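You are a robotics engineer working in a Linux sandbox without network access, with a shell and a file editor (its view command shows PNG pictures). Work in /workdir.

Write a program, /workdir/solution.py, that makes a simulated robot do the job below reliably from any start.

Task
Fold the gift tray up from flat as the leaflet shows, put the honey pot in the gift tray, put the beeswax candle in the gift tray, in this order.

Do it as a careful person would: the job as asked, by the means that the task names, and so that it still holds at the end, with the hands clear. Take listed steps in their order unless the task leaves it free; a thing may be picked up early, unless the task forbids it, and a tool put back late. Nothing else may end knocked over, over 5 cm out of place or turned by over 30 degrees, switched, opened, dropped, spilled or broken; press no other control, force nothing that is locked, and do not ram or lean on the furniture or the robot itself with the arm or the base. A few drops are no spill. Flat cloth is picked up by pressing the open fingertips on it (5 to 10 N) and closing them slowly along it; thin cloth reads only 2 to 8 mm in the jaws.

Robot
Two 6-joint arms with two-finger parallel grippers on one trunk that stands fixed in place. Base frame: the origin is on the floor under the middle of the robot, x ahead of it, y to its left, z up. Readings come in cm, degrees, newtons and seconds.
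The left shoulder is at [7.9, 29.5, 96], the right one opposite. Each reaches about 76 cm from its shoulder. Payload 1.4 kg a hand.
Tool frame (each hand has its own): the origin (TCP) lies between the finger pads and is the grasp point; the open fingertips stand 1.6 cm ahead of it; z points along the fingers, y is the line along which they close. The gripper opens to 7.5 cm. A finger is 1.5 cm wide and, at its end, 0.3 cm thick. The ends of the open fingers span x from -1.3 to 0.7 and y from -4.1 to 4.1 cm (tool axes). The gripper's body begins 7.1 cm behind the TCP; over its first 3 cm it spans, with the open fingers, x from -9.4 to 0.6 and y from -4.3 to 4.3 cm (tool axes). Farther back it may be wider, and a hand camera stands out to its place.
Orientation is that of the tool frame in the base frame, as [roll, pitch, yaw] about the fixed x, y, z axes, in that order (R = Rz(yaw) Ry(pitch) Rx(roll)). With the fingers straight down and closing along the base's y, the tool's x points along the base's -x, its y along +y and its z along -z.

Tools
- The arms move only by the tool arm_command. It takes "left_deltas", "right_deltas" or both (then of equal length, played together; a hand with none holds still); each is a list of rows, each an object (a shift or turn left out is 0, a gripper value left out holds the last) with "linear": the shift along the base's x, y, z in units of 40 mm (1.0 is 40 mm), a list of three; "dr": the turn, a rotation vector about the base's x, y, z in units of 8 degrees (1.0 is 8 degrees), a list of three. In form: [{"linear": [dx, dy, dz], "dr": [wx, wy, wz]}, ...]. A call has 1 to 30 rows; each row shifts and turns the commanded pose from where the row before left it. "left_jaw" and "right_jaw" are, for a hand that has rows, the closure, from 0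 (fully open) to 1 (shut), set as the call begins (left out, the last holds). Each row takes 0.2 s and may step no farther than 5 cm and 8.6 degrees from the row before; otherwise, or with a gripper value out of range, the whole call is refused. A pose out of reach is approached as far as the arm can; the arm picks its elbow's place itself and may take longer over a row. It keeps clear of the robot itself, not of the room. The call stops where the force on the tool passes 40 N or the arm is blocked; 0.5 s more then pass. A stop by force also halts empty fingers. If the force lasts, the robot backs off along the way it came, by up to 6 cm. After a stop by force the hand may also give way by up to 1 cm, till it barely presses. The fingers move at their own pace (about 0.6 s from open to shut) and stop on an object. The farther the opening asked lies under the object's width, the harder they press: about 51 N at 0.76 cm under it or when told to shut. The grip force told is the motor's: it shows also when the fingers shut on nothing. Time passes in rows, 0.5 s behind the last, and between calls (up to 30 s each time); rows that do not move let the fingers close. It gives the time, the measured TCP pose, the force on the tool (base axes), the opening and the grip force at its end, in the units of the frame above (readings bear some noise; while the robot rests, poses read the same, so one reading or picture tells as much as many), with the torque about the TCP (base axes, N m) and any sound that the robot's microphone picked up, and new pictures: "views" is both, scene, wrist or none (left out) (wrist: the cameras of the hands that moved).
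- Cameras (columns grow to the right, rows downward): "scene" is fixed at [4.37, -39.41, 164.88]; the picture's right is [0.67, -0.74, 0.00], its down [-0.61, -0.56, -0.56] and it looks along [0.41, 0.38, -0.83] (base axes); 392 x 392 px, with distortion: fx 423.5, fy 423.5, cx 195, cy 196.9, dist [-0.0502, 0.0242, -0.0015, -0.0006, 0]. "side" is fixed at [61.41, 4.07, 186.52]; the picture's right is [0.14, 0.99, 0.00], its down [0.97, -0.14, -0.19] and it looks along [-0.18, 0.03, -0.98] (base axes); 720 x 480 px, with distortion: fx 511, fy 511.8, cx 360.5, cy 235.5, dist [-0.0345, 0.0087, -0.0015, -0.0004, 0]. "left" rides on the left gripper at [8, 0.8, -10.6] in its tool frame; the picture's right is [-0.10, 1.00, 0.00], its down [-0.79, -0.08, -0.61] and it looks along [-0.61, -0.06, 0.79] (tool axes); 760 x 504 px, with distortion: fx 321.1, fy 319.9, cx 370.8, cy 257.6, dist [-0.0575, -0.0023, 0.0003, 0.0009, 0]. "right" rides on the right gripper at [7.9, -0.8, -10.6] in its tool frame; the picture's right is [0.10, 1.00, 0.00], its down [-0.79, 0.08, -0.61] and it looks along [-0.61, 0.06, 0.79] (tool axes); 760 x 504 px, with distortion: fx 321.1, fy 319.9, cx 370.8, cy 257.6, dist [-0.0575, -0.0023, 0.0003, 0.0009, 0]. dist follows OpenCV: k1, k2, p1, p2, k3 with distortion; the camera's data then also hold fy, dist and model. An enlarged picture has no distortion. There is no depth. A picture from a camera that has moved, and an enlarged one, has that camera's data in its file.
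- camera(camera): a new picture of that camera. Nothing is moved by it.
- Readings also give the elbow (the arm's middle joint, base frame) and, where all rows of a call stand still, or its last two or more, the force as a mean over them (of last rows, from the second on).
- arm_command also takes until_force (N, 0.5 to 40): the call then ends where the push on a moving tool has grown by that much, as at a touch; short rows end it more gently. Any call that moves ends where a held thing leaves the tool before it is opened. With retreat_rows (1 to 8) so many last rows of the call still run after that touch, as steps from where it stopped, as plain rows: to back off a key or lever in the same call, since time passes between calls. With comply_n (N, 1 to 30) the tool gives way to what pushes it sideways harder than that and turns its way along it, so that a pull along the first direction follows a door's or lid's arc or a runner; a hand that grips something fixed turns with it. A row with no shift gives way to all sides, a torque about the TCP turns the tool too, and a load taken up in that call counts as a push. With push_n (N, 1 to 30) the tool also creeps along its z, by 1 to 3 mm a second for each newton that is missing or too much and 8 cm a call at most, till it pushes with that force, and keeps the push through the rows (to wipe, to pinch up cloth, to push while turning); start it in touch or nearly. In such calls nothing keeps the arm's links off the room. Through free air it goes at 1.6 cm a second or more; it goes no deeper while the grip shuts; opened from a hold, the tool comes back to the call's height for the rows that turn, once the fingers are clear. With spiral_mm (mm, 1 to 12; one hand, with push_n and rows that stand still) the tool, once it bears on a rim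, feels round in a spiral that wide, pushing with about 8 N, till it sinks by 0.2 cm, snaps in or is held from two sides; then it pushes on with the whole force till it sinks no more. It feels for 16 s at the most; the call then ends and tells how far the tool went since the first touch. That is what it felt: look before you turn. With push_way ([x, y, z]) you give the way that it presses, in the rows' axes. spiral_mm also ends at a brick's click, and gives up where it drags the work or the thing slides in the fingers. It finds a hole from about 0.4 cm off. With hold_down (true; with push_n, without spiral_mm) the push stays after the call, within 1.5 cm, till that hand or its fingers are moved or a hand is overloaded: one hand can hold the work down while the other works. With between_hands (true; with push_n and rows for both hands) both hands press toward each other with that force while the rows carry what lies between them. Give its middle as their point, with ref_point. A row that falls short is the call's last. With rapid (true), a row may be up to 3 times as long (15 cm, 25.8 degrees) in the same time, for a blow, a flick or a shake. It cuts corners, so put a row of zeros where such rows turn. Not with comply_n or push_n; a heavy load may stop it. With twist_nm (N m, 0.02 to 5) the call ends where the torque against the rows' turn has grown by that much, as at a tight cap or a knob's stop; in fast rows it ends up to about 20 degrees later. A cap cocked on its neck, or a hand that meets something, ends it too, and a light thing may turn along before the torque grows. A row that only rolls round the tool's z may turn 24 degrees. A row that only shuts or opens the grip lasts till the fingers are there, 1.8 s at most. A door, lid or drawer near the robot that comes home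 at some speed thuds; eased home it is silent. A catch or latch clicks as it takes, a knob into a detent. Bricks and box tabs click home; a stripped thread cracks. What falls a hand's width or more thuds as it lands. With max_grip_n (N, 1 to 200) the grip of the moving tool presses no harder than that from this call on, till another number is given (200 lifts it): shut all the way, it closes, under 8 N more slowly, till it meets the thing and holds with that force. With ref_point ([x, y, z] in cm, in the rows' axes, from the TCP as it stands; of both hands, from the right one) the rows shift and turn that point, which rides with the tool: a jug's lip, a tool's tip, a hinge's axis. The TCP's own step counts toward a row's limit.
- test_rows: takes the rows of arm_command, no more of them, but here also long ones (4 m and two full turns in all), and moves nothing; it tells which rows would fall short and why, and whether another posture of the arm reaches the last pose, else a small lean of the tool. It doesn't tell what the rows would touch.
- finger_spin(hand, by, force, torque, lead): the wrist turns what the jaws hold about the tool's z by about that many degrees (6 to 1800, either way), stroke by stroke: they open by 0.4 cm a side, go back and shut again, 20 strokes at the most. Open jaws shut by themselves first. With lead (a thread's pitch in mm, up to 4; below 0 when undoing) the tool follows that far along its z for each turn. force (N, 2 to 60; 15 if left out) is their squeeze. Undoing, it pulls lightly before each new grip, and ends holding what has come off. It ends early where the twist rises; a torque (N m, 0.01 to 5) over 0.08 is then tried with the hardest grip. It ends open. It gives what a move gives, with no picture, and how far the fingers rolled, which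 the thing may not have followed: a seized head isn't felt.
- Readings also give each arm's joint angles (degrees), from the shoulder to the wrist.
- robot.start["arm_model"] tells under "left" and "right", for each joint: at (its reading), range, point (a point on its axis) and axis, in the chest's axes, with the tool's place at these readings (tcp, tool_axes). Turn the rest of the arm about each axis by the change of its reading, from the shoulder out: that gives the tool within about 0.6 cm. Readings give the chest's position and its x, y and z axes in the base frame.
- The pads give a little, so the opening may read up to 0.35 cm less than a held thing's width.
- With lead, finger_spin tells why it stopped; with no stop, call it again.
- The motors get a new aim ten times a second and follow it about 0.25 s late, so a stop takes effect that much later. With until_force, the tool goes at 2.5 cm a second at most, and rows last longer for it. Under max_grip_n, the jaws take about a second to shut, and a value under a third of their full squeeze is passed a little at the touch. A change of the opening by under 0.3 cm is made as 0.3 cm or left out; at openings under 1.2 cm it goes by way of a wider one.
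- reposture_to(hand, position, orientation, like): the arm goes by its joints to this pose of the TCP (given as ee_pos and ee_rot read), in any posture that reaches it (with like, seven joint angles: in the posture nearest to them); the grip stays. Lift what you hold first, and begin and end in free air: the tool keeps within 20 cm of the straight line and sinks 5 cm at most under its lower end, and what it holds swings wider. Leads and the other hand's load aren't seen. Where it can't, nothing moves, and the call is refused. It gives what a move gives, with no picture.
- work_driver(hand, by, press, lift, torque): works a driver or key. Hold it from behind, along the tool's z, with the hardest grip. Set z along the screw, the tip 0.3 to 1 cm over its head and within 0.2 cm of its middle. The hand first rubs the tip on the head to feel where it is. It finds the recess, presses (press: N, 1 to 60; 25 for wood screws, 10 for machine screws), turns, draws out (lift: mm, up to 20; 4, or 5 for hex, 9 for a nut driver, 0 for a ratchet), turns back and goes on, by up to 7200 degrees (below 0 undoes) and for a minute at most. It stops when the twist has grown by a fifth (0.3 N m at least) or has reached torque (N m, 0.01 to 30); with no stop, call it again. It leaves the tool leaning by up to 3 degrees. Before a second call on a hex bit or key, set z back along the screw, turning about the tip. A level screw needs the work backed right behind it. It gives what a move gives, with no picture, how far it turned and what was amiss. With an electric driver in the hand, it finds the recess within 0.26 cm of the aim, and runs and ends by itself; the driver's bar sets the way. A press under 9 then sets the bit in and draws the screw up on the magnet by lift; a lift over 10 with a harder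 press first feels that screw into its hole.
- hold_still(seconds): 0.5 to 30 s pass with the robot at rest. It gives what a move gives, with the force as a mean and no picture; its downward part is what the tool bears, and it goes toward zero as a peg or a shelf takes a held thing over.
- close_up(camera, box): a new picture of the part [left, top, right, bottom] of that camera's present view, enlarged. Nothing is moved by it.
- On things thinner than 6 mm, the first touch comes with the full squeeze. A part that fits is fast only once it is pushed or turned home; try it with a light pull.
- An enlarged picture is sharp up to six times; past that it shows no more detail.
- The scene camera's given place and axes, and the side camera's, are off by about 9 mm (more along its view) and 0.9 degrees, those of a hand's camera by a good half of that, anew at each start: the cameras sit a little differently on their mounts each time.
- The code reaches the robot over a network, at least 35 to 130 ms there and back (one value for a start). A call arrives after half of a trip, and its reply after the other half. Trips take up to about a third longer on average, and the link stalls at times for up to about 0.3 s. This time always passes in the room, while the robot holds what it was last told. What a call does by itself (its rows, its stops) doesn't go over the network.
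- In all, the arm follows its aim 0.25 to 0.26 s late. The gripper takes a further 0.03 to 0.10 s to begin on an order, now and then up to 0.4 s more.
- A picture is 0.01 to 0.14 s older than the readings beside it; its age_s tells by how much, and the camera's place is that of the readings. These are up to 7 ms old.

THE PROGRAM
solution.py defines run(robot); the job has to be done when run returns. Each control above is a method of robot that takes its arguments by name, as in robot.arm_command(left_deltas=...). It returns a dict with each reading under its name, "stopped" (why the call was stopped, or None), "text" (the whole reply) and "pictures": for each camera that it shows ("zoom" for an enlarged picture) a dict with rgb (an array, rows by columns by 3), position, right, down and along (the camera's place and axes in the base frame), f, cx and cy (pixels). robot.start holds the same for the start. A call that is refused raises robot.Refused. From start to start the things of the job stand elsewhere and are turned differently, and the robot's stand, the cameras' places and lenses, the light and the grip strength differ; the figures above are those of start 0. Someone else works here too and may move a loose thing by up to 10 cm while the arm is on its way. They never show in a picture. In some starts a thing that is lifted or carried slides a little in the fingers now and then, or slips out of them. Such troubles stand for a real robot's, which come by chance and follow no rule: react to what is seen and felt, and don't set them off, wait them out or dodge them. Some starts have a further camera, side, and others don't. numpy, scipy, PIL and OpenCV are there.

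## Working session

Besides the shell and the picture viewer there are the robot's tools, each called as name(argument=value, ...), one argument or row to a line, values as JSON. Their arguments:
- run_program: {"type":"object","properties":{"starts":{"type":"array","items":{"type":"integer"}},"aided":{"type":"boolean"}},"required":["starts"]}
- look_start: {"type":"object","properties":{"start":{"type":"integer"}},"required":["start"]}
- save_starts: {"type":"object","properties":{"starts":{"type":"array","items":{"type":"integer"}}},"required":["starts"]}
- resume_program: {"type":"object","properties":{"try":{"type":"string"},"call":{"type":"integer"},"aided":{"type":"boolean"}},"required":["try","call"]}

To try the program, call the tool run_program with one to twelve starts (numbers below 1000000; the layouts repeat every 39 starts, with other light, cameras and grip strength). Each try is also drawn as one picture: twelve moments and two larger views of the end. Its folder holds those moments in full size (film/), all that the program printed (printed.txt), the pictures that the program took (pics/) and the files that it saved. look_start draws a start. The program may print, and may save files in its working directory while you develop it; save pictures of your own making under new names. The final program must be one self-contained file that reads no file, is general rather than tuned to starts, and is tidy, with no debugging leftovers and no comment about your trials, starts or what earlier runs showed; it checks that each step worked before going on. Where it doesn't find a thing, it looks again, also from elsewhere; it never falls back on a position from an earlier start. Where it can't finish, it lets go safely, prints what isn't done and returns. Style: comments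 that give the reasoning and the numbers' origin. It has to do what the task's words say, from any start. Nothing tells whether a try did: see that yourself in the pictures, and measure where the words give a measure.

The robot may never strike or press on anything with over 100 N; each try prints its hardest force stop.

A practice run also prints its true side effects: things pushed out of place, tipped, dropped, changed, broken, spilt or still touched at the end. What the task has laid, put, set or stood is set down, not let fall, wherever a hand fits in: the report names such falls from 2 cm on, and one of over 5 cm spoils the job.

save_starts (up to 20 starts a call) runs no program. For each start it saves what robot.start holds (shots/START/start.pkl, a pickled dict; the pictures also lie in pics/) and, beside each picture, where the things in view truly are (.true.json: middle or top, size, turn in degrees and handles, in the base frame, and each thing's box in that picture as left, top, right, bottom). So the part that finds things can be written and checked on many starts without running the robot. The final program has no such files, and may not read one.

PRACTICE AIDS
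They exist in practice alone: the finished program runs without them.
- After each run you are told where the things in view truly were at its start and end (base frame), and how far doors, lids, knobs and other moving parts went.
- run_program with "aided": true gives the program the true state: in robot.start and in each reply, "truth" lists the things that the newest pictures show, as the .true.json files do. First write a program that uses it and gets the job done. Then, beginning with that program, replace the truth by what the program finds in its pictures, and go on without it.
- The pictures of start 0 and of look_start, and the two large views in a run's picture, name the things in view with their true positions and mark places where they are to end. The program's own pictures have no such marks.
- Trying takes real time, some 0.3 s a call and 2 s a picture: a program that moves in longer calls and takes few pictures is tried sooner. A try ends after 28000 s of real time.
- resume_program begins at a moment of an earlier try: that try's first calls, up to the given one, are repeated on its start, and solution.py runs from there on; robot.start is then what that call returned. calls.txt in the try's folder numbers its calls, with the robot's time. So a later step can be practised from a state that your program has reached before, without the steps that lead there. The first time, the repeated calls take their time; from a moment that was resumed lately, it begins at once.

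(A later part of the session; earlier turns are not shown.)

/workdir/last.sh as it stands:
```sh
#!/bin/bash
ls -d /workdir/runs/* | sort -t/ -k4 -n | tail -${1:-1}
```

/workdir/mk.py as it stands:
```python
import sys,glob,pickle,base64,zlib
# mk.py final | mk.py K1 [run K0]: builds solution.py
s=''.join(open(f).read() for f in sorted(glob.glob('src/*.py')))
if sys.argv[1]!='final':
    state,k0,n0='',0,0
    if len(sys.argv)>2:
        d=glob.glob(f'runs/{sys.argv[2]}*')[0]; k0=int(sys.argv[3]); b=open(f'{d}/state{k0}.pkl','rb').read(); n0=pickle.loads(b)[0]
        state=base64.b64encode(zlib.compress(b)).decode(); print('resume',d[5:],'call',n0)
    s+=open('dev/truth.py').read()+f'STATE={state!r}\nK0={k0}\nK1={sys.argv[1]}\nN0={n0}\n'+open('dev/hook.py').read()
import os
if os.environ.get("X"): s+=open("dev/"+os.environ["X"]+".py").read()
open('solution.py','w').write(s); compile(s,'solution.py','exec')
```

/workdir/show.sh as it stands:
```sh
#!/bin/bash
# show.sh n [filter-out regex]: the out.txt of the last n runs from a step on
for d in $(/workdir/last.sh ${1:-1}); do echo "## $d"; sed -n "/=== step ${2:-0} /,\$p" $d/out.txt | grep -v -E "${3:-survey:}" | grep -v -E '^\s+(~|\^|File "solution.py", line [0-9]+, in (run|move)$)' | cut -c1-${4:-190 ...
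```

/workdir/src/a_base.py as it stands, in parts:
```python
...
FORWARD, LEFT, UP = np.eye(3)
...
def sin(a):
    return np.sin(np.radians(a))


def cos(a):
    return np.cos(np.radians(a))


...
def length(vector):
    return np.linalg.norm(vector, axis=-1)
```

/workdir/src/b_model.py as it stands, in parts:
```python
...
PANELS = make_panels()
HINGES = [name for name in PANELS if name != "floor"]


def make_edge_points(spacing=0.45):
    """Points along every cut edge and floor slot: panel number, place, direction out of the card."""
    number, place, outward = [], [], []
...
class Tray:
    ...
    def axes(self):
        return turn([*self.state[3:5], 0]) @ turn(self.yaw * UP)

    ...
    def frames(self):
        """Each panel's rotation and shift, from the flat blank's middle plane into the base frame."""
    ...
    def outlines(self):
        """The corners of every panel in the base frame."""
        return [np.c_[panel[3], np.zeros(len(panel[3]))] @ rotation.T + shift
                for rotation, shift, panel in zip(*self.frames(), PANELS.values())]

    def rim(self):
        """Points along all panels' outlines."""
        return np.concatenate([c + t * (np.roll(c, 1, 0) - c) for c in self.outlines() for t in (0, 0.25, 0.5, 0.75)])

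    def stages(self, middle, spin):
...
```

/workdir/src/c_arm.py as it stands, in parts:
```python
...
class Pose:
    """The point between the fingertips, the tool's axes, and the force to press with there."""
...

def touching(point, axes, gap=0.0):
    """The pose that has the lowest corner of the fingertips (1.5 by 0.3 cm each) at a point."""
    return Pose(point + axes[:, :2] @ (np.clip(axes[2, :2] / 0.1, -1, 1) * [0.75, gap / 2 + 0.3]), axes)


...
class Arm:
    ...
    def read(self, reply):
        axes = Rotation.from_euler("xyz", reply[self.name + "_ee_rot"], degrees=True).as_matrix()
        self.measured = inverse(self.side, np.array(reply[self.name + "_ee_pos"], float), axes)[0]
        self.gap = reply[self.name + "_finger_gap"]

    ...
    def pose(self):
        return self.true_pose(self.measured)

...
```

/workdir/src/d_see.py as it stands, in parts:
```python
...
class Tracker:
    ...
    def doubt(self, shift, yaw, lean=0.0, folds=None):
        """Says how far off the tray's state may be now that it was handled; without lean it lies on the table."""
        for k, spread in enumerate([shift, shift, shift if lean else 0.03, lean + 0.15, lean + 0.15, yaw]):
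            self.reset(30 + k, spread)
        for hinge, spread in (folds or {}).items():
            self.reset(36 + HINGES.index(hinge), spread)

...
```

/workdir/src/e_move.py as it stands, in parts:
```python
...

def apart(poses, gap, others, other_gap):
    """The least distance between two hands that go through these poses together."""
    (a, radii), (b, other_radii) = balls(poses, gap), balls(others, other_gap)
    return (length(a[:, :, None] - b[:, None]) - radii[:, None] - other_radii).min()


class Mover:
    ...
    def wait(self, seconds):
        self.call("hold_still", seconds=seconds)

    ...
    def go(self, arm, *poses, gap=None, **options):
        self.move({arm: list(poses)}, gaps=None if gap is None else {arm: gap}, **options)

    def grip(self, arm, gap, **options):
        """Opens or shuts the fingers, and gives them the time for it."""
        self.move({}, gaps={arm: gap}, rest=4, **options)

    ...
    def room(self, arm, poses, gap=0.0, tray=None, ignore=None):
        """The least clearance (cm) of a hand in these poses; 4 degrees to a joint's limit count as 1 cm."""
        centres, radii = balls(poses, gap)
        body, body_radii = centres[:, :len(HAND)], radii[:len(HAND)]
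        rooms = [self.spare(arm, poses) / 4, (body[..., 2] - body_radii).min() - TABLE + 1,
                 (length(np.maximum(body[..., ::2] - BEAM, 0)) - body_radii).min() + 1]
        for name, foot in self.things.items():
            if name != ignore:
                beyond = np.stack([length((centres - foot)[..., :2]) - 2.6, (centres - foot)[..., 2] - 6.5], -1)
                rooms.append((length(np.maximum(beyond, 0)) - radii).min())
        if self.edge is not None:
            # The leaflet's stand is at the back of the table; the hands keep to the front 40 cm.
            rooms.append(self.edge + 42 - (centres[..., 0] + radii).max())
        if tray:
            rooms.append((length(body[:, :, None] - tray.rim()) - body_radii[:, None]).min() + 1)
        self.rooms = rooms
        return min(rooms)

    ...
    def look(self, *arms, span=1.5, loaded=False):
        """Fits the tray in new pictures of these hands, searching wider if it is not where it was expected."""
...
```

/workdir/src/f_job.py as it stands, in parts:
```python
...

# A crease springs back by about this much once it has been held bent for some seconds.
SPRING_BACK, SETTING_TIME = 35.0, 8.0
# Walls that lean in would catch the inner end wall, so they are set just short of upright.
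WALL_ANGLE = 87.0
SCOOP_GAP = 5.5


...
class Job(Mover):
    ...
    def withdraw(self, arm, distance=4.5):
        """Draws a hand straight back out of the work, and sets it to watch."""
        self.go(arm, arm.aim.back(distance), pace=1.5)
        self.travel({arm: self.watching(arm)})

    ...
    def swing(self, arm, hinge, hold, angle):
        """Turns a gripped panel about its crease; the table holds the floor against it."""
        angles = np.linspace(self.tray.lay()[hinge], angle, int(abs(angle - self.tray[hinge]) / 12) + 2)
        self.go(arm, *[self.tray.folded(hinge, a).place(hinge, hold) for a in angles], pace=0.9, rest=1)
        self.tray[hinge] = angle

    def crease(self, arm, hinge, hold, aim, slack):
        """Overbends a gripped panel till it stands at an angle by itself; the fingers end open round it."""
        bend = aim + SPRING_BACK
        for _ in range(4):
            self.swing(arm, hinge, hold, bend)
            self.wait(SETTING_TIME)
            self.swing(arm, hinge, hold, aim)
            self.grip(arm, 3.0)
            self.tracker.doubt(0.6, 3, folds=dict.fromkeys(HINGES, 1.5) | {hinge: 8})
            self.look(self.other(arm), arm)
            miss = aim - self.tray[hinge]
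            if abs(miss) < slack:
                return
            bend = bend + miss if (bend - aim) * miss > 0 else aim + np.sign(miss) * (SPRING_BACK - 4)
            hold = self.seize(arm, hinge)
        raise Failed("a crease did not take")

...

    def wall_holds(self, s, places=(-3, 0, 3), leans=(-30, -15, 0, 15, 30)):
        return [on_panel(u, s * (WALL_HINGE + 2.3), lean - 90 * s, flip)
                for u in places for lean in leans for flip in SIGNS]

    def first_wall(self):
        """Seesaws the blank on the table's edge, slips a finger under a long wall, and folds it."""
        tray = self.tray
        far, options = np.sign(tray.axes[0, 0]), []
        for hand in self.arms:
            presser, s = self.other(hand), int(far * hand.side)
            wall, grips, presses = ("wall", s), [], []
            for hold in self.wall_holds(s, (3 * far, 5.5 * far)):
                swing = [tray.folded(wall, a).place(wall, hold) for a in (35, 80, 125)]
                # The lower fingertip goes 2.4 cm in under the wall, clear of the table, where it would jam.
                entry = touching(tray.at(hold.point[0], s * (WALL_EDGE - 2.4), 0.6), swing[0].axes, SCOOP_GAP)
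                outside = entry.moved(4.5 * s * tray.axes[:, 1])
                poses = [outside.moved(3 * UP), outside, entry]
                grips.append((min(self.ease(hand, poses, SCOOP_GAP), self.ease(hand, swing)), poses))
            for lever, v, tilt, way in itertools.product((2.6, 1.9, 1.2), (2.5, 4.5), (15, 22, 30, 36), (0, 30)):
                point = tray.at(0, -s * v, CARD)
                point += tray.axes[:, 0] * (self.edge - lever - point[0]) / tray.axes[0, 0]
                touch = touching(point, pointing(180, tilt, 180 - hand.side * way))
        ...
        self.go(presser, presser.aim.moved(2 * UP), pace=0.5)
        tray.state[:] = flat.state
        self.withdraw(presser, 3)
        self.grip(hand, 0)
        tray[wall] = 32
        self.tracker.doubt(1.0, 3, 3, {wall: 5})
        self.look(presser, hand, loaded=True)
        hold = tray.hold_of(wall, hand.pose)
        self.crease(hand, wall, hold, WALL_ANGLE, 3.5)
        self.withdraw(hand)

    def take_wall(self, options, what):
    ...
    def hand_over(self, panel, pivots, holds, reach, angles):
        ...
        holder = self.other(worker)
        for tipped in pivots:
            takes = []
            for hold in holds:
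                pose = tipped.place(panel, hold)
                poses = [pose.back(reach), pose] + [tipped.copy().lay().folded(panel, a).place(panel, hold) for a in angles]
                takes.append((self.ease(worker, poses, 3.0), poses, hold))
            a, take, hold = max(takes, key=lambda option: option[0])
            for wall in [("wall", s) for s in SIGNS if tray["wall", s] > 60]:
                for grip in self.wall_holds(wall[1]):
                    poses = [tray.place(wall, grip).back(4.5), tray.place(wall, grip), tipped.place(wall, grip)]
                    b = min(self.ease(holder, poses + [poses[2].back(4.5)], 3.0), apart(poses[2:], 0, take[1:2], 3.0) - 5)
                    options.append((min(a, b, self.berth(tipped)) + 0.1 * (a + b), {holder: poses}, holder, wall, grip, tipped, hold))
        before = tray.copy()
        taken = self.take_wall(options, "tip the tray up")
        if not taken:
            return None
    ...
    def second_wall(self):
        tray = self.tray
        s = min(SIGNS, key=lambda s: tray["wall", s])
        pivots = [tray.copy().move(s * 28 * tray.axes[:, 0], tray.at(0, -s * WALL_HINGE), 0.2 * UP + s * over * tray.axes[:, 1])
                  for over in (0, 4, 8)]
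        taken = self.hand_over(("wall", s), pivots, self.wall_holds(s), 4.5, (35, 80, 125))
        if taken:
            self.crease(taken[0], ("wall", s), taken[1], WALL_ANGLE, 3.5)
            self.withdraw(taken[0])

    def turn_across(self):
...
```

```bash
cd /workdir && python3 - <<'E'
import re
def sub(f,a,b,n=1):
    s=open(f).read(); assert s.count(a)>=1,(f,a); open(f,'w').write(s.replace(a,b) if n==0 else s.replace(a,b,n))
# denser rim, per panel
sub('src/b_model.py','''    def rim(self):
        """Points along all panels' outlines."""
        return np.concatenate([c + t * (np.roll(c, 1, 0) - c) for c in self.outlines() for t in (0, 0.25, 0.5, 0.75)])
''','''    def rim(self, without=None):
        """Points along the panels' outlines."""
        return np.concatenate([RIMS[name] @ rotation.T + shift
                               for name, rotation, shift in zip(PANELS, *self.frames()) if name != without])
''')
sub('src/b_model.py','''HINGES = [name for name in PANELS if name != "floor"]
''','''HINGES = [name for name in PANELS if name != "floor"]
RIMS = {name: np.concatenate([np.linspace([*a, 0], [*b, 0], int(length(np.subtract(a, b))) + 1, endpoint=False)
                              for a, b in zip(outline, outline[1:] + outline[:1])])
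        for name, (_, _, _, outline, _) in PANELS.items()}
''')
sub('src/c_arm.py','''def touching(point, axes, gap=0.0):
    """The pose that has the lowest corner of the fingertips (1.5 by 0.3 cm each) at a point."""
    return Pose(point + axes[:, :2] @ (np.clip(axes[2, :2] / 0.1, -1, 1) * [0.75, gap / 2 + 0.3]), axes)
''','''def touching(point, axes, gap=0.0, normal=UP):
    """The pose in which the fingertips (1.5 by 0.3 cm each) touch a face at a point with their nearest corner."""
    return Pose(point + axes[:, :2] @ (np.clip(normal @ axes[:, :2] / 0.1, -1, 1) * [0.75, gap / 2 + 0.3]), axes)
''')
sub('src/e_move.py','''def apart(''','''def finger_room(pose, gap, points):
    """The least distance of points from the fingers: wedges that widen by 30 degrees along -x and 13 along y."""
    x, y, z = ((points - pose.point) @ pose.axes).T
    out = abs(y) - gap / 2
    return np.max([x - 0.7, (-0.75 - x) * cos(30) + z * sin(30), out - 0.3 + z * sin(13), -out, z, -z - 9], 0).min()


def apart(''')
sub('src/e_move.py','''            rooms.append((length(body[:, :, None] - tray.rim()) - body_radii[:, None]).min() + 1)
''','''            rim = tray.rim(ignore)
            rooms.append((length(body[:, :, None] - rim[::3]) - body_radii[:, None]).min() + 1)
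            rooms.append(0.5 + 2 * min(finger_room(pose, gap, rim) for pose in poses))
''')
s=open('src/f_job.py').read()
a=s.index('    def crease('); b=s.index('    def wall_holds(')
s=s[:a]+'''    def crease(self, arm, hinge, hold, bend):
        """Overbends a gripped panel, follows it back to where it stands by itself, and lets go."""
        self.swing(arm, hinge, hold, bend)
        self.wait(SETTING_TIME)
        self.swing(arm, hinge, hold, springs_back_to(self.tray[hinge]))
        self.grip(arm, 3.0)
        self.tracker.doubt(0.8, 4, folds=dict.fromkeys(HINGES, 2) | {hinge: 8})

'''+s[b:]
s=s.replace('''# A crease springs back by about this much once it has been held bent for some seconds.
SPRING_BACK, SETTING_TIME = 35.0, 8.0
# Walls that lean in would catch the inner end wall, so they are set just short of upright.
WALL_ANGLE = 87.0
SCOOP_GAP = 5.5
''','''# A crease keeps this part of a bend that is held for some seconds, less about 3 degrees.
KEPT, SETTING_TIME = 0.615, 4.0
# Walls that lean in would catch the inner end wall, so they are set just short of upright.
WALL_ANGLE = 87.0
SCOOP_GAP = 5.5


def springs_back_to(bend):
    return KEPT * bend - 3
''')
s=s.replace('''        self.crease(hand, wall, hold, WALL_ANGLE, 3.5)
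        self.withdraw(hand)
''','''        self.crease(hand, wall, hold, 118)
        self.withdraw(hand)
        self.look(*self.arms)
''')
s=s.replace('''            self.crease(taken[0], ("wall", s), taken[1], WALL_ANGLE, 3.5)
            self.withdraw(taken[0])
''','''            self.crease(taken[0], ("wall", s), taken[1], 112)
            self.withdraw(taken[0])
            self.look(*self.arms)
''')
s=s.replace('(35, 80, 125)]\n','(35, 80, 118)]\n').replace('4.5, (35, 80, 125))','4.5, (35, 80, 112))').replace('tray["wall", s] > 60','tray["wall", s] > 45')
open('src/f_job.py','w').write(s)
E
python3 dev/dry.py 5 1 3 5 9 && python3 mk.py 5 023_start3 2
```

```text
1 e22 ok | slide 3.7, slide 3.3, seesaw 4.3, tip 3.5, turn 2.8 | 115s cpu 1s
3 e22 ok | slide 3.9, slide 3.3, seesaw 4.3, tip 3.5, turn 2.8 | 117s cpu 1s
5 e19 ok | slide 4.0, slide 3.3, seesaw 4.3, tip 2.7, turn 0.6 | 119s cpu 1s
9 e24 ok | slide 3.6, slide 3.4, seesaw 4.3, tip 3.5, turn 2.8 | 118s cpu 1s
resume 023_start3 call 43
```

resume_program(
  try="023_start3",
  call=43,
  aided=true,
)

```text
start 3: the program ran to its end; ended at 144 s after 59 calls; force stops 0; side effects: none; picture: runs/027_start3/film.png
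truly, at the start (base frame, cm): gift tray middle [39.7, -2.0, 74.1], turned 68.0 degrees; honey pot middle [46.1, 36.5, 77.2], turned -99.0 degrees; gift tray inside top [39.3, -1.9, 74.3], turned 68.0 degrees; beeswax candle middle [44.3, -27.4, 76.7], turned -88.0 degrees; gift tray right back ear middle [36.1, 11.2, 74.1], turned to -0.0 degrees (shut 90.0, open 0.0); gift tray back wall middle [32.0, 1.0, 74.1], turned to -0.0 degrees (shut 90.0, open 0.0); gift tray right outer wall middle [43.9, 8.7, 74.1], turned to 0.0 degrees (shut 90.0, open 0.0); gift tray right wall top middle [45.0, 11.4, 74.1], turned to -0.0 degrees (shut 90.0, open 0.0); gift tray right inner wall middle [46.1, 14.2, 74.1], turned to -0.0 degrees (shut 90.0, open 0.0); gift tray right front ear middle [51.3, 5.1, 74.1], turned to -0.0 degrees (shut 90.0, open 0.0); gift tray left back ear middle [28.0, -9.2, 74.1], turned to 0.0 degrees (shut 90.0, open 0.0); gift tray front wall middle [47.4, -5.1, 74.1], turned to -0.0 degrees (shut 90.0, open 0.0); gift tray left outer wall middle [35.4, -12.7, 74.1], turned to 0.0 degrees (shut 90.0, open 0.0); gift tray left wall top middle [34.3, -15.5, 74.1], turned to -0.0 degrees (shut 90.0, open 0.0); gift tray left front ear middle [43.2, -15.2, 74.1], turned to -0.0 degrees (shut 90.0, open 0.0); gift tray left inner wall middle [33.2, -18.2, 74.1], turned to -0.0 degrees (shut 90.0, open 0.0)
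truly, at the end (base frame, cm): gift tray middle [31.4, 5.1, 74.1], turned -90.0 degrees; honey pot middle [46.1, 36.5, 77.2], turned -99.0 degrees; gift tray inside top [31.8, 5.1, 74.3], turned -90.0 degrees; beeswax candle middle [44.3, -27.4, 76.7], turned -88.0 degrees; gift tray left inner wall middle [31.4, 22.5, 74.2], turned to -0.0 degrees (shut 90.0, open 0.0); gift tray left wall top middle [31.4, 19.6, 74.2], turned to 0.5 degrees (shut 90.0, open 0.0); gift tray left back ear middle [38.0, 16.1, 76.5], turned to 0.6 degrees (shut 90.0, open 0.0); gift tray left outer wall middle [31.4, 16.6, 74.1], turned to -0.0 degrees (shut 90.0, open 0.0); gift tray left front ear middle [23.2, 16.1, 74.2], turned to 0.5 degrees (shut 90.0, open 0.0); gift tray right inner wall middle [31.4, -12.3, 74.2], turned to -0.0 degrees (shut 90.0, open 0.0); gift tray right wall top middle [31.4, -9.4, 74.2], turned to -0.0 degrees (shut 90.0, open 0.0); gift tray back wall middle [38.1, 5.1, 76.6], turned to 65.5 degrees (shut 90.0, open 0.0); gift tray front wall middle [23.1, 5.1, 74.2], turned to 0.9 degrees (shut 90.0, open 0.0); gift tray right outer wall middle [31.4, -6.4, 74.2], turned to 0.3 degrees (shut 90.0, open 0.0); gift tray right back ear middle [38.1, -5.9, 76.5], turned to 0.5 degrees (shut 90.0, open 0.0); gift tray right front ear middle [23.2, -5.9, 74.2], turned to 0.8 degrees (shut 90.0, open 0.0)
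truly, parts that move: gift tray right back ear turns from 90 (shut) to 0 (open) degrees: -0 at the start, -0 to 0.6 on the way, 0.5 at the end; gift tray back wall turns from 90 (shut) to 0 (open) degrees: -0 at the start, -0 to 115.3 on the way, 65.5 at the end; gift tray right outer wall turns from 90 (shut) to 0 (open) degrees: 0 at the start, 0 to 0.9 on the way, 0.3 at the end; gift tray right wall top turns from 90 (shut) to 0 (open) degrees: -0 at the start, -0 to -0 on the way, -0 at the end; gift tray right inner wall turns from 90 (shut) to 0 (open) degrees: -0 at the start, -0 to -0 on the way, -0 at the end; gift tray right front ear turns from 90 (shut) to 0 (open) degrees: -0 at the start, -0 to 0.9 on the way, 0.8 at the end; gift tray left back ear turns from 90 (shut) to 0 (open) degrees: 0 at the start, 0 to 0.7 on the way, 0.6 at the end; gift tray front wall turns from 90 (shut) to 0 (open) degrees: -0 at the start, -0 to 3.9 on the way, 0.9 at the end
reached the end of step 4
```

```bash
cd /workdir && ./show.sh 1 2
```

```text
## /workdir/runs/027_start3
=== step 2 call 43 t42
   choose seesaw the blank 192 best 4.2 took 4.2 [('wall', 1), 2.6] l cam-164 tilt56 way-68 r cam-180 tilt15 way180
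45 t47 first_wall:1104 l 38.6,12.0,6.2 off -0.4,0.2,-0.2 1° gap 5.5
45 t47 first_wall:1104 r 20.5,-3.1,3.5 off -0.4,-0.3,-0.2 1° gap 0.0
47 fit1 l ok 115/146 m5 (33.1,0.2,0.0) y3.7 | T (32.2,-0.4,0.1) y3.0 E1/1/0/0
47 fit2 r ok 83/101 m2 (33.1,0.2,0.0) y3.7
48 t48 first_wall:1107 l 38.6,12.0,3.2 off -0.3,0.2,-0.0 1° gap 5.5
48 t48 first_wall:1107 r 20.5,-3.1,0.5 off -0.3,-0.2,0.2 1° gap 0.0
49 t50 first_wall:1113 r 20.5,-3.1,-0.4 off -0.3,-0.1,0.2 1° gap 0.0
51 fit3 r ok 34/35 m1 (32.8,0.2,2.3) l2,-14 y3.8 W1/0 | T (31.8,-0.4,2.4) l15,0 y3.0 E1/1/0/0 O0/0/0/-4/0/0
51 fit4 l ok 68/98 m2 (32.7,0.3,2.4) l0,-14 y3.8 W-1/-2 E0/0/2/0 O1/0/0/0/0/0
52 t52 first_wall:1122 l 38.3,7.6,3.2 off -0.5,0.2,-0.2 1° gap 5.5
53 t53 first_wall:1123 r 20.5,-3.1,1.6 off -0.2,-0.0,-0.2 0° gap 0.0
54 t54 withdraw:989 r 21.3,-3.1,4.5 off 0.1,0.4,-0.1 1° gap 0.0
55 t58 withdraw:990 r 31.1,-25.8,17.0 off -0.2,0.2,-0.0 0° gap 0.0
56 t60 first_wall:1126 l 38.3,7.6,3.2 off -0.2,0.0,0.0 1° gap 0.22
58 fit5 r ok 143/168 m11 (33.2,-0.9,0.5) l5,0 y2.7 W25/1 E0/2/0/-3 O0/0/0/-4/0/0 | T (32.2,-1.4,0.7) l5,0 y2.0 W29/4 E1/1/1/0 O1/0/0/-1/0/0
58 fit6 l BAD 28/52 m1 (33.2,-0.9,0.5) l5,0 y2.7 W25/1 E0/2/0/-3 O0/0/0/-4/0/0
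58 fit7 l BAD 28/52 m1 (33.2,-0.9,0.5) l5,0 y2.7 W25/1 E0/2/0/-3 O0/0/0/-4/0/0
59 t64 swing:1062 l 38.3,3.3,3.3 off -0.1,-1.0,0.4 3° gap 0.2
61 t72 swing:1062 l 38.1,6.2,3.5 off -0.0,0.2,0.3 0° gap 0.2
62 t74 crease:1070 l 38.1,6.2,3.5 off -0.0,0.1,0.2 0° gap 2.99
63 t75 withdraw:989 l 36.9,7.6,7.5 off 0.3,-0.1,0.1 1° gap 2.99
64 t79 withdraw:990 l 31.2,25.1,17.0 off -0.0,0.0,0.0 0° gap 2.99
66 fit8 l ok 118/162 m7 (33.2,-0.5,-0.0) y2.2 W66/2 E0/1/0/-1 O1/0/0/0/1/0 | T (32.1,-1.3,0.0) y2.0 W66/1 E1/1/1/0 O1/0/0/0/0/0
66 fit9 r ok 129/155 m8 (33.3,-0.8,-0.0) y2.2 W65/1 E0/0/1/-1 O1/0/0/-1/1/1
=== step 3 call 66 t79
   choose tip the tray up 90 best 3.5 took 3.5 [('wall', 1)] l cam170 tilt55 way-106
68 t84 take_wall:1138 l 37.1,7.9,6.2 off -0.1,0.1,-0.1 1° gap 3.5
70 fit10 l ok 89/103 m3 (33.2,-0.8,-0.0) y2.2 W65/1 E0/0/1/0 O1/0/0/-1/1/1
70 fit11 r ok 127/155 m2 (33.2,-0.8,-0.0) y2.2 W65/1 E0/0/1/-1 O1/0/0/-1/1/1
71 t86 take_wall:1142 l 35.9,5.9,2.2 off -0.2,0.2,0.1 1° gap 3.5
72 t87 take_wall:1143 l 35.9,5.9,2.2 off -0.0,-0.0,0.1 0° gap 0.2
73 t90 hand_over:1169 l 36.1,-1.1,1.8 off -0.1,0.3,0.0 1° gap 0.2
74 t94 hand_over:1172 r 32.5,-19.8,9.3 off -0.5,0.1,-0.4 1° gap 4.0
76 fit12 r ok 33/46 m0 (33.5,-8.2,2.8) l-28,-1 y2.3 W65/1 E1/0/1/-1 O1/0/0/-1/1/1 | T (32.2,-8.5,1.8) l17,0 y1.0 W56/1 E1/1/1/0 O1/0/0/0/0/0
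76 fit13 l BAD 1/73 m15 (33.5,-8.2,2.8) l-28,-1 y2.3 W65/1 E1/0/1/-1 O1/0/0/-1/1/1
76 fit14 l BAD 0/77 m3 (33.5,-8.2,2.8) l-28,-1 y2.3 W65/1 E1/0/1/-1 O1/0/0/-1/1/1
77 t96 hand_over:1175 r 33.8,-15.1,6.7 off -0.6,0.0,-0.0 1° gap 4.0
78 t98 hand_over:1176 r 33.8,-15.1,6.7 off -0.3,-0.0,-0.1 0° gap 0.0
79 t100 hand_over:1178 l 36.1,-1.1,1.8 off -0.1,0.1,-0.1 0° gap 2.99
80 t101 withdraw:989 l 37.2,2.5,4.4 off 0.2,0.1,-0.4 1° gap 2.99
81 t105 withdraw:990 l 31.5,20.0,17.0 off 0.1,-0.1,-0.1 0° gap 2.99
82 t107 hand_over:1182 r 33.6,-15.7,1.4 off -0.1,0.0,0.1 1° gap 0.0
83 t110 swing:1062 r 33.5,-13.0,2.3 off -0.0,0.2,-0.0 1° gap 0.0
85 t118 swing:1062 r 33.5,-14.8,2.2 off -0.3,-0.1,-0.2 1° gap 0.0
86 t119 crease:1070 r 33.5,-14.8,2.2 off -0.4,-0.0,-0.3 1° gap 2.99
87 t120 withdraw:989 r 32.4,-16.6,6.2 off 0.1,0.0,-0.0 1° gap 2.99
88 t124 withdraw:990 r 31.5,-34.2,17.0 off -0.1,0.2,-0.2 1° gap 2.99
90 fit15 l BAD 80/146 m3 (33.5,-8.2,0.0) y2.3 W65/66 E0/0/1/-1 O1/0/0/-1/1/1 | T (32.5,-7.7,0.1) y4.0 W54/1 E1/1/1/0
90 fit16 r ok 66/86 m2 (33.5,-7.9,-0.0) y3.6 W65/60 E0/0/1/-2 O1/0/0/-1/1/1
90 fit17 l BAD 67/135 m3 (33.5,-7.9,-0.0) y3.6 W65/60 E0/0/1/-2 O1/0/0/-1/1/1
=== step 4 call 90 t124
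   choose turn the tray 400 best 2.1 took 2.1 [('wall', 1)] l cam97 tilt29 way-148
92 t129 take_wall:1138 l 31.8,0.5,6.2 off -0.4,0.2,-0.4 1° gap 3.5
94 fit18 l BAD 30/109 m3 (33.5,-7.9,-0.0) y3.6 W65/60 E0/0/1/-2 O1/0/0/-1/1/1
94 fit19 r ok 69/85 m2 (33.6,-7.9,-0.0) y3.8 W64/60 E0/0/1/-3 O1/0/0/-1/1/1
94 fit20 l BAD 30/108 m3 (33.6,-7.9,-0.0) y3.8 W64/60 E0/0/1/-3 O1/0/0/-1/1/1
95 t131 take_wall:1142 l 33.1,-1.3,2.2 off -0.3,0.4,-0.2 1° gap 3.5
96 t133 take_wall:1143 l 33.1,-1.3,2.2 off 0.1,-0.1,0.0 0° gap 0.2
97 t137 turn_across:1210 l 38.6,5.9,2.2 off -0.0,-0.1,-0.1 1° gap 0.2
98 t139 turn_across:1212 l 38.6,5.9,2.2 off 0.0,-0.1,-0.1 1° gap 2.99
99 t140 withdraw:989 l 40.5,7.1,6.2 off 0.2,-0.1,-0.2 1° gap 2.99
100 t143 withdraw:990 l 31.0,32.0,17.0 off -0.1,-0.1,0.2 0° gap 2.99
102 fit21 l ok 93/165 m1 (32.4,5.7,-0.0) y-89.3 W64/60 E0/0/1/-2 O1/0/0/-1/1/0 | T (31.4,5.1,0.0) y-90.0 W66/1 E0/1/1/0
102 fit22 r BAD 34/114 m22 (32.4,5.7,-0.0) y-89.3 W64/60 E0/0/1/-2 O1/0/0/-1/1/0
102 fit23 r BAD 40/116 m1 (32.4,5.7,-0.0) y-89.3 W64/60 E0/0/1/-2 O1/0/0/-1/1/0
=== step 5 call 102 t143
```

View /workdir/runs/027_start3/film.png

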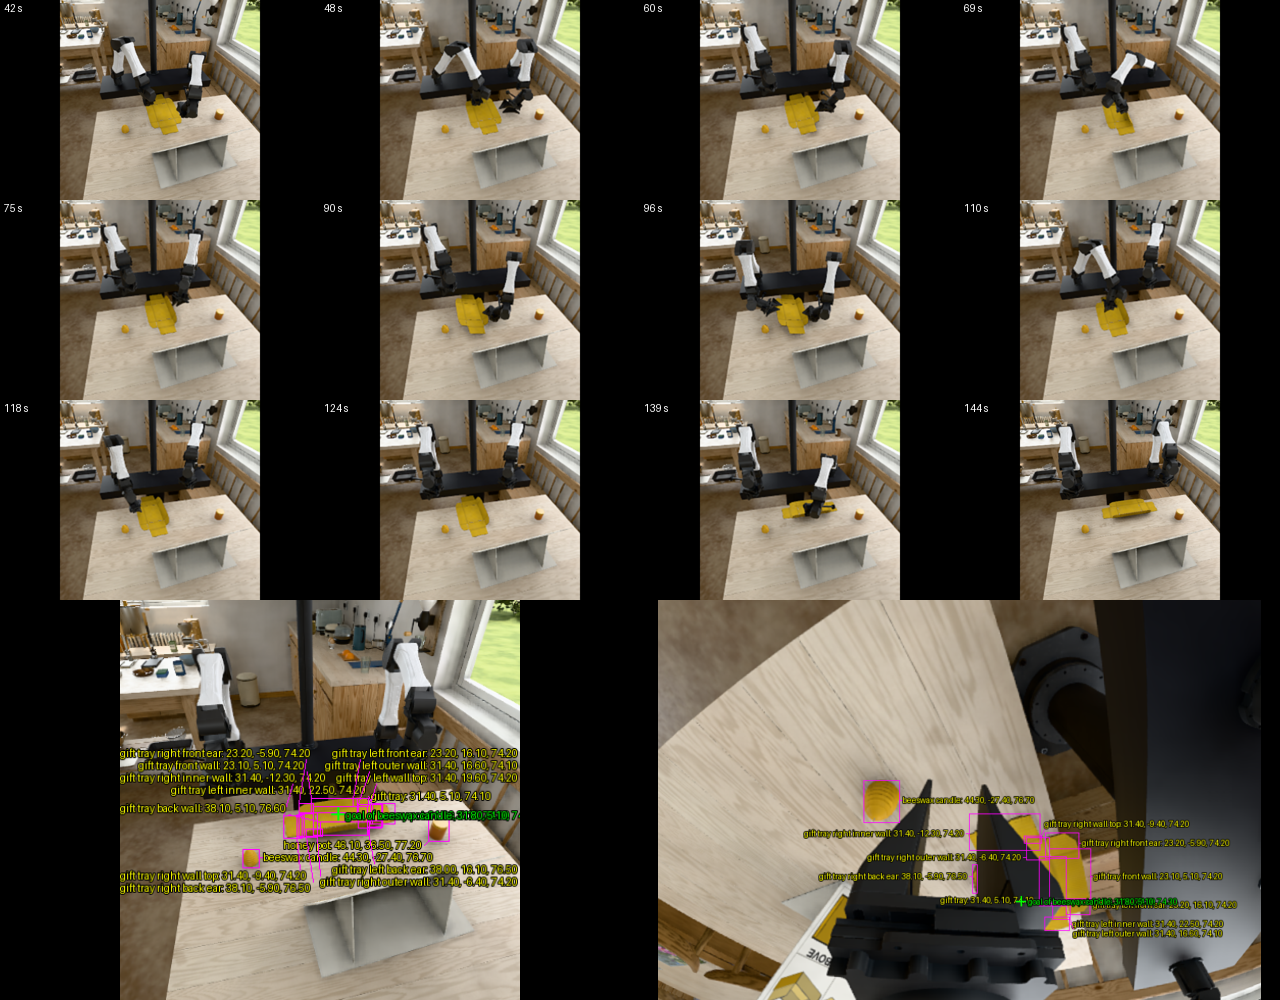

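```bash
cd /workdir && cat mont.py; python3 mont.py runs/027_start3/o008.jpg runs/027_start3/o009.jpg runs/027_start3/o012.jpg runs/027_start3/o013.jpg runs/027_start3/o021.jpg runs/027_start3/o022.jpg; ls -la v.png
```

```text
import sys,glob
from PIL import Image, ImageDraw
# usage: mont.py run cols scale names...
d=sys.argv[1]
if d=='last': d=sorted(glob.glob('runs/*'),key=lambda s:int(s.split('/')[1].split('_')[0]))[-1]
elif not d.startswith('runs'): d=glob.glob(f'runs/{int(d):03d}_*')[0]
cols=int(sys.argv[2]); sc=float(sys.argv[3]); fs=[]
for n in sys.argv[4:]: fs+=sorted(glob.glob(f'{d}/{n}*.png'))
ims=[Image.open(f).convert('RGB') for f in fs]
W=int(max(i.width for i in ims)*sc);H=int(max(i.height for i in ims)*sc)
m=Image.new('RGB',(W*min(cols,len(ims)),H*((len(ims)+cols-1)//cols)))
for k,(i,f) in enumerate(zip(ims,fs)):
    s=min(W/i.width,H/i.height); i=i.resize((int(i.width*s),int(i.height*s)),Image.LANCZOS); ImageDraw.Draw(i).text((3,3),f.split('/')[-1],fill=(255,0,0)); m.paste(i,((k%cols)*W,(k//cols)*H))
m.save('v.png'); print(m.size)
-rw-r--r-- 1 agent agent 708848 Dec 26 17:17 v.pngTraceback (most recent call last):
  File "/workdir/mont.py", line 7, in <module>
    cols=int(sys.argv[2]); sc=float(sys.argv[3]); fs=[]
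ValueError: invalid literal for int() with base 10: 'runs/027_start3/o009.jpg'
```

```bash
cd /workdir && sed -i "s|fs+=sorted(glob.glob(f'{d}/{n}\*.png'))|fs+=sorted(glob.glob(f'{d}/{n}*.png')+glob.glob(f'{d}/{n}*.jpg'))|" mont.py && python3 mont.py 27 2 0.85 o008 o009 o012 o013 o021 o022
```

```text
(1292, 1284)
```

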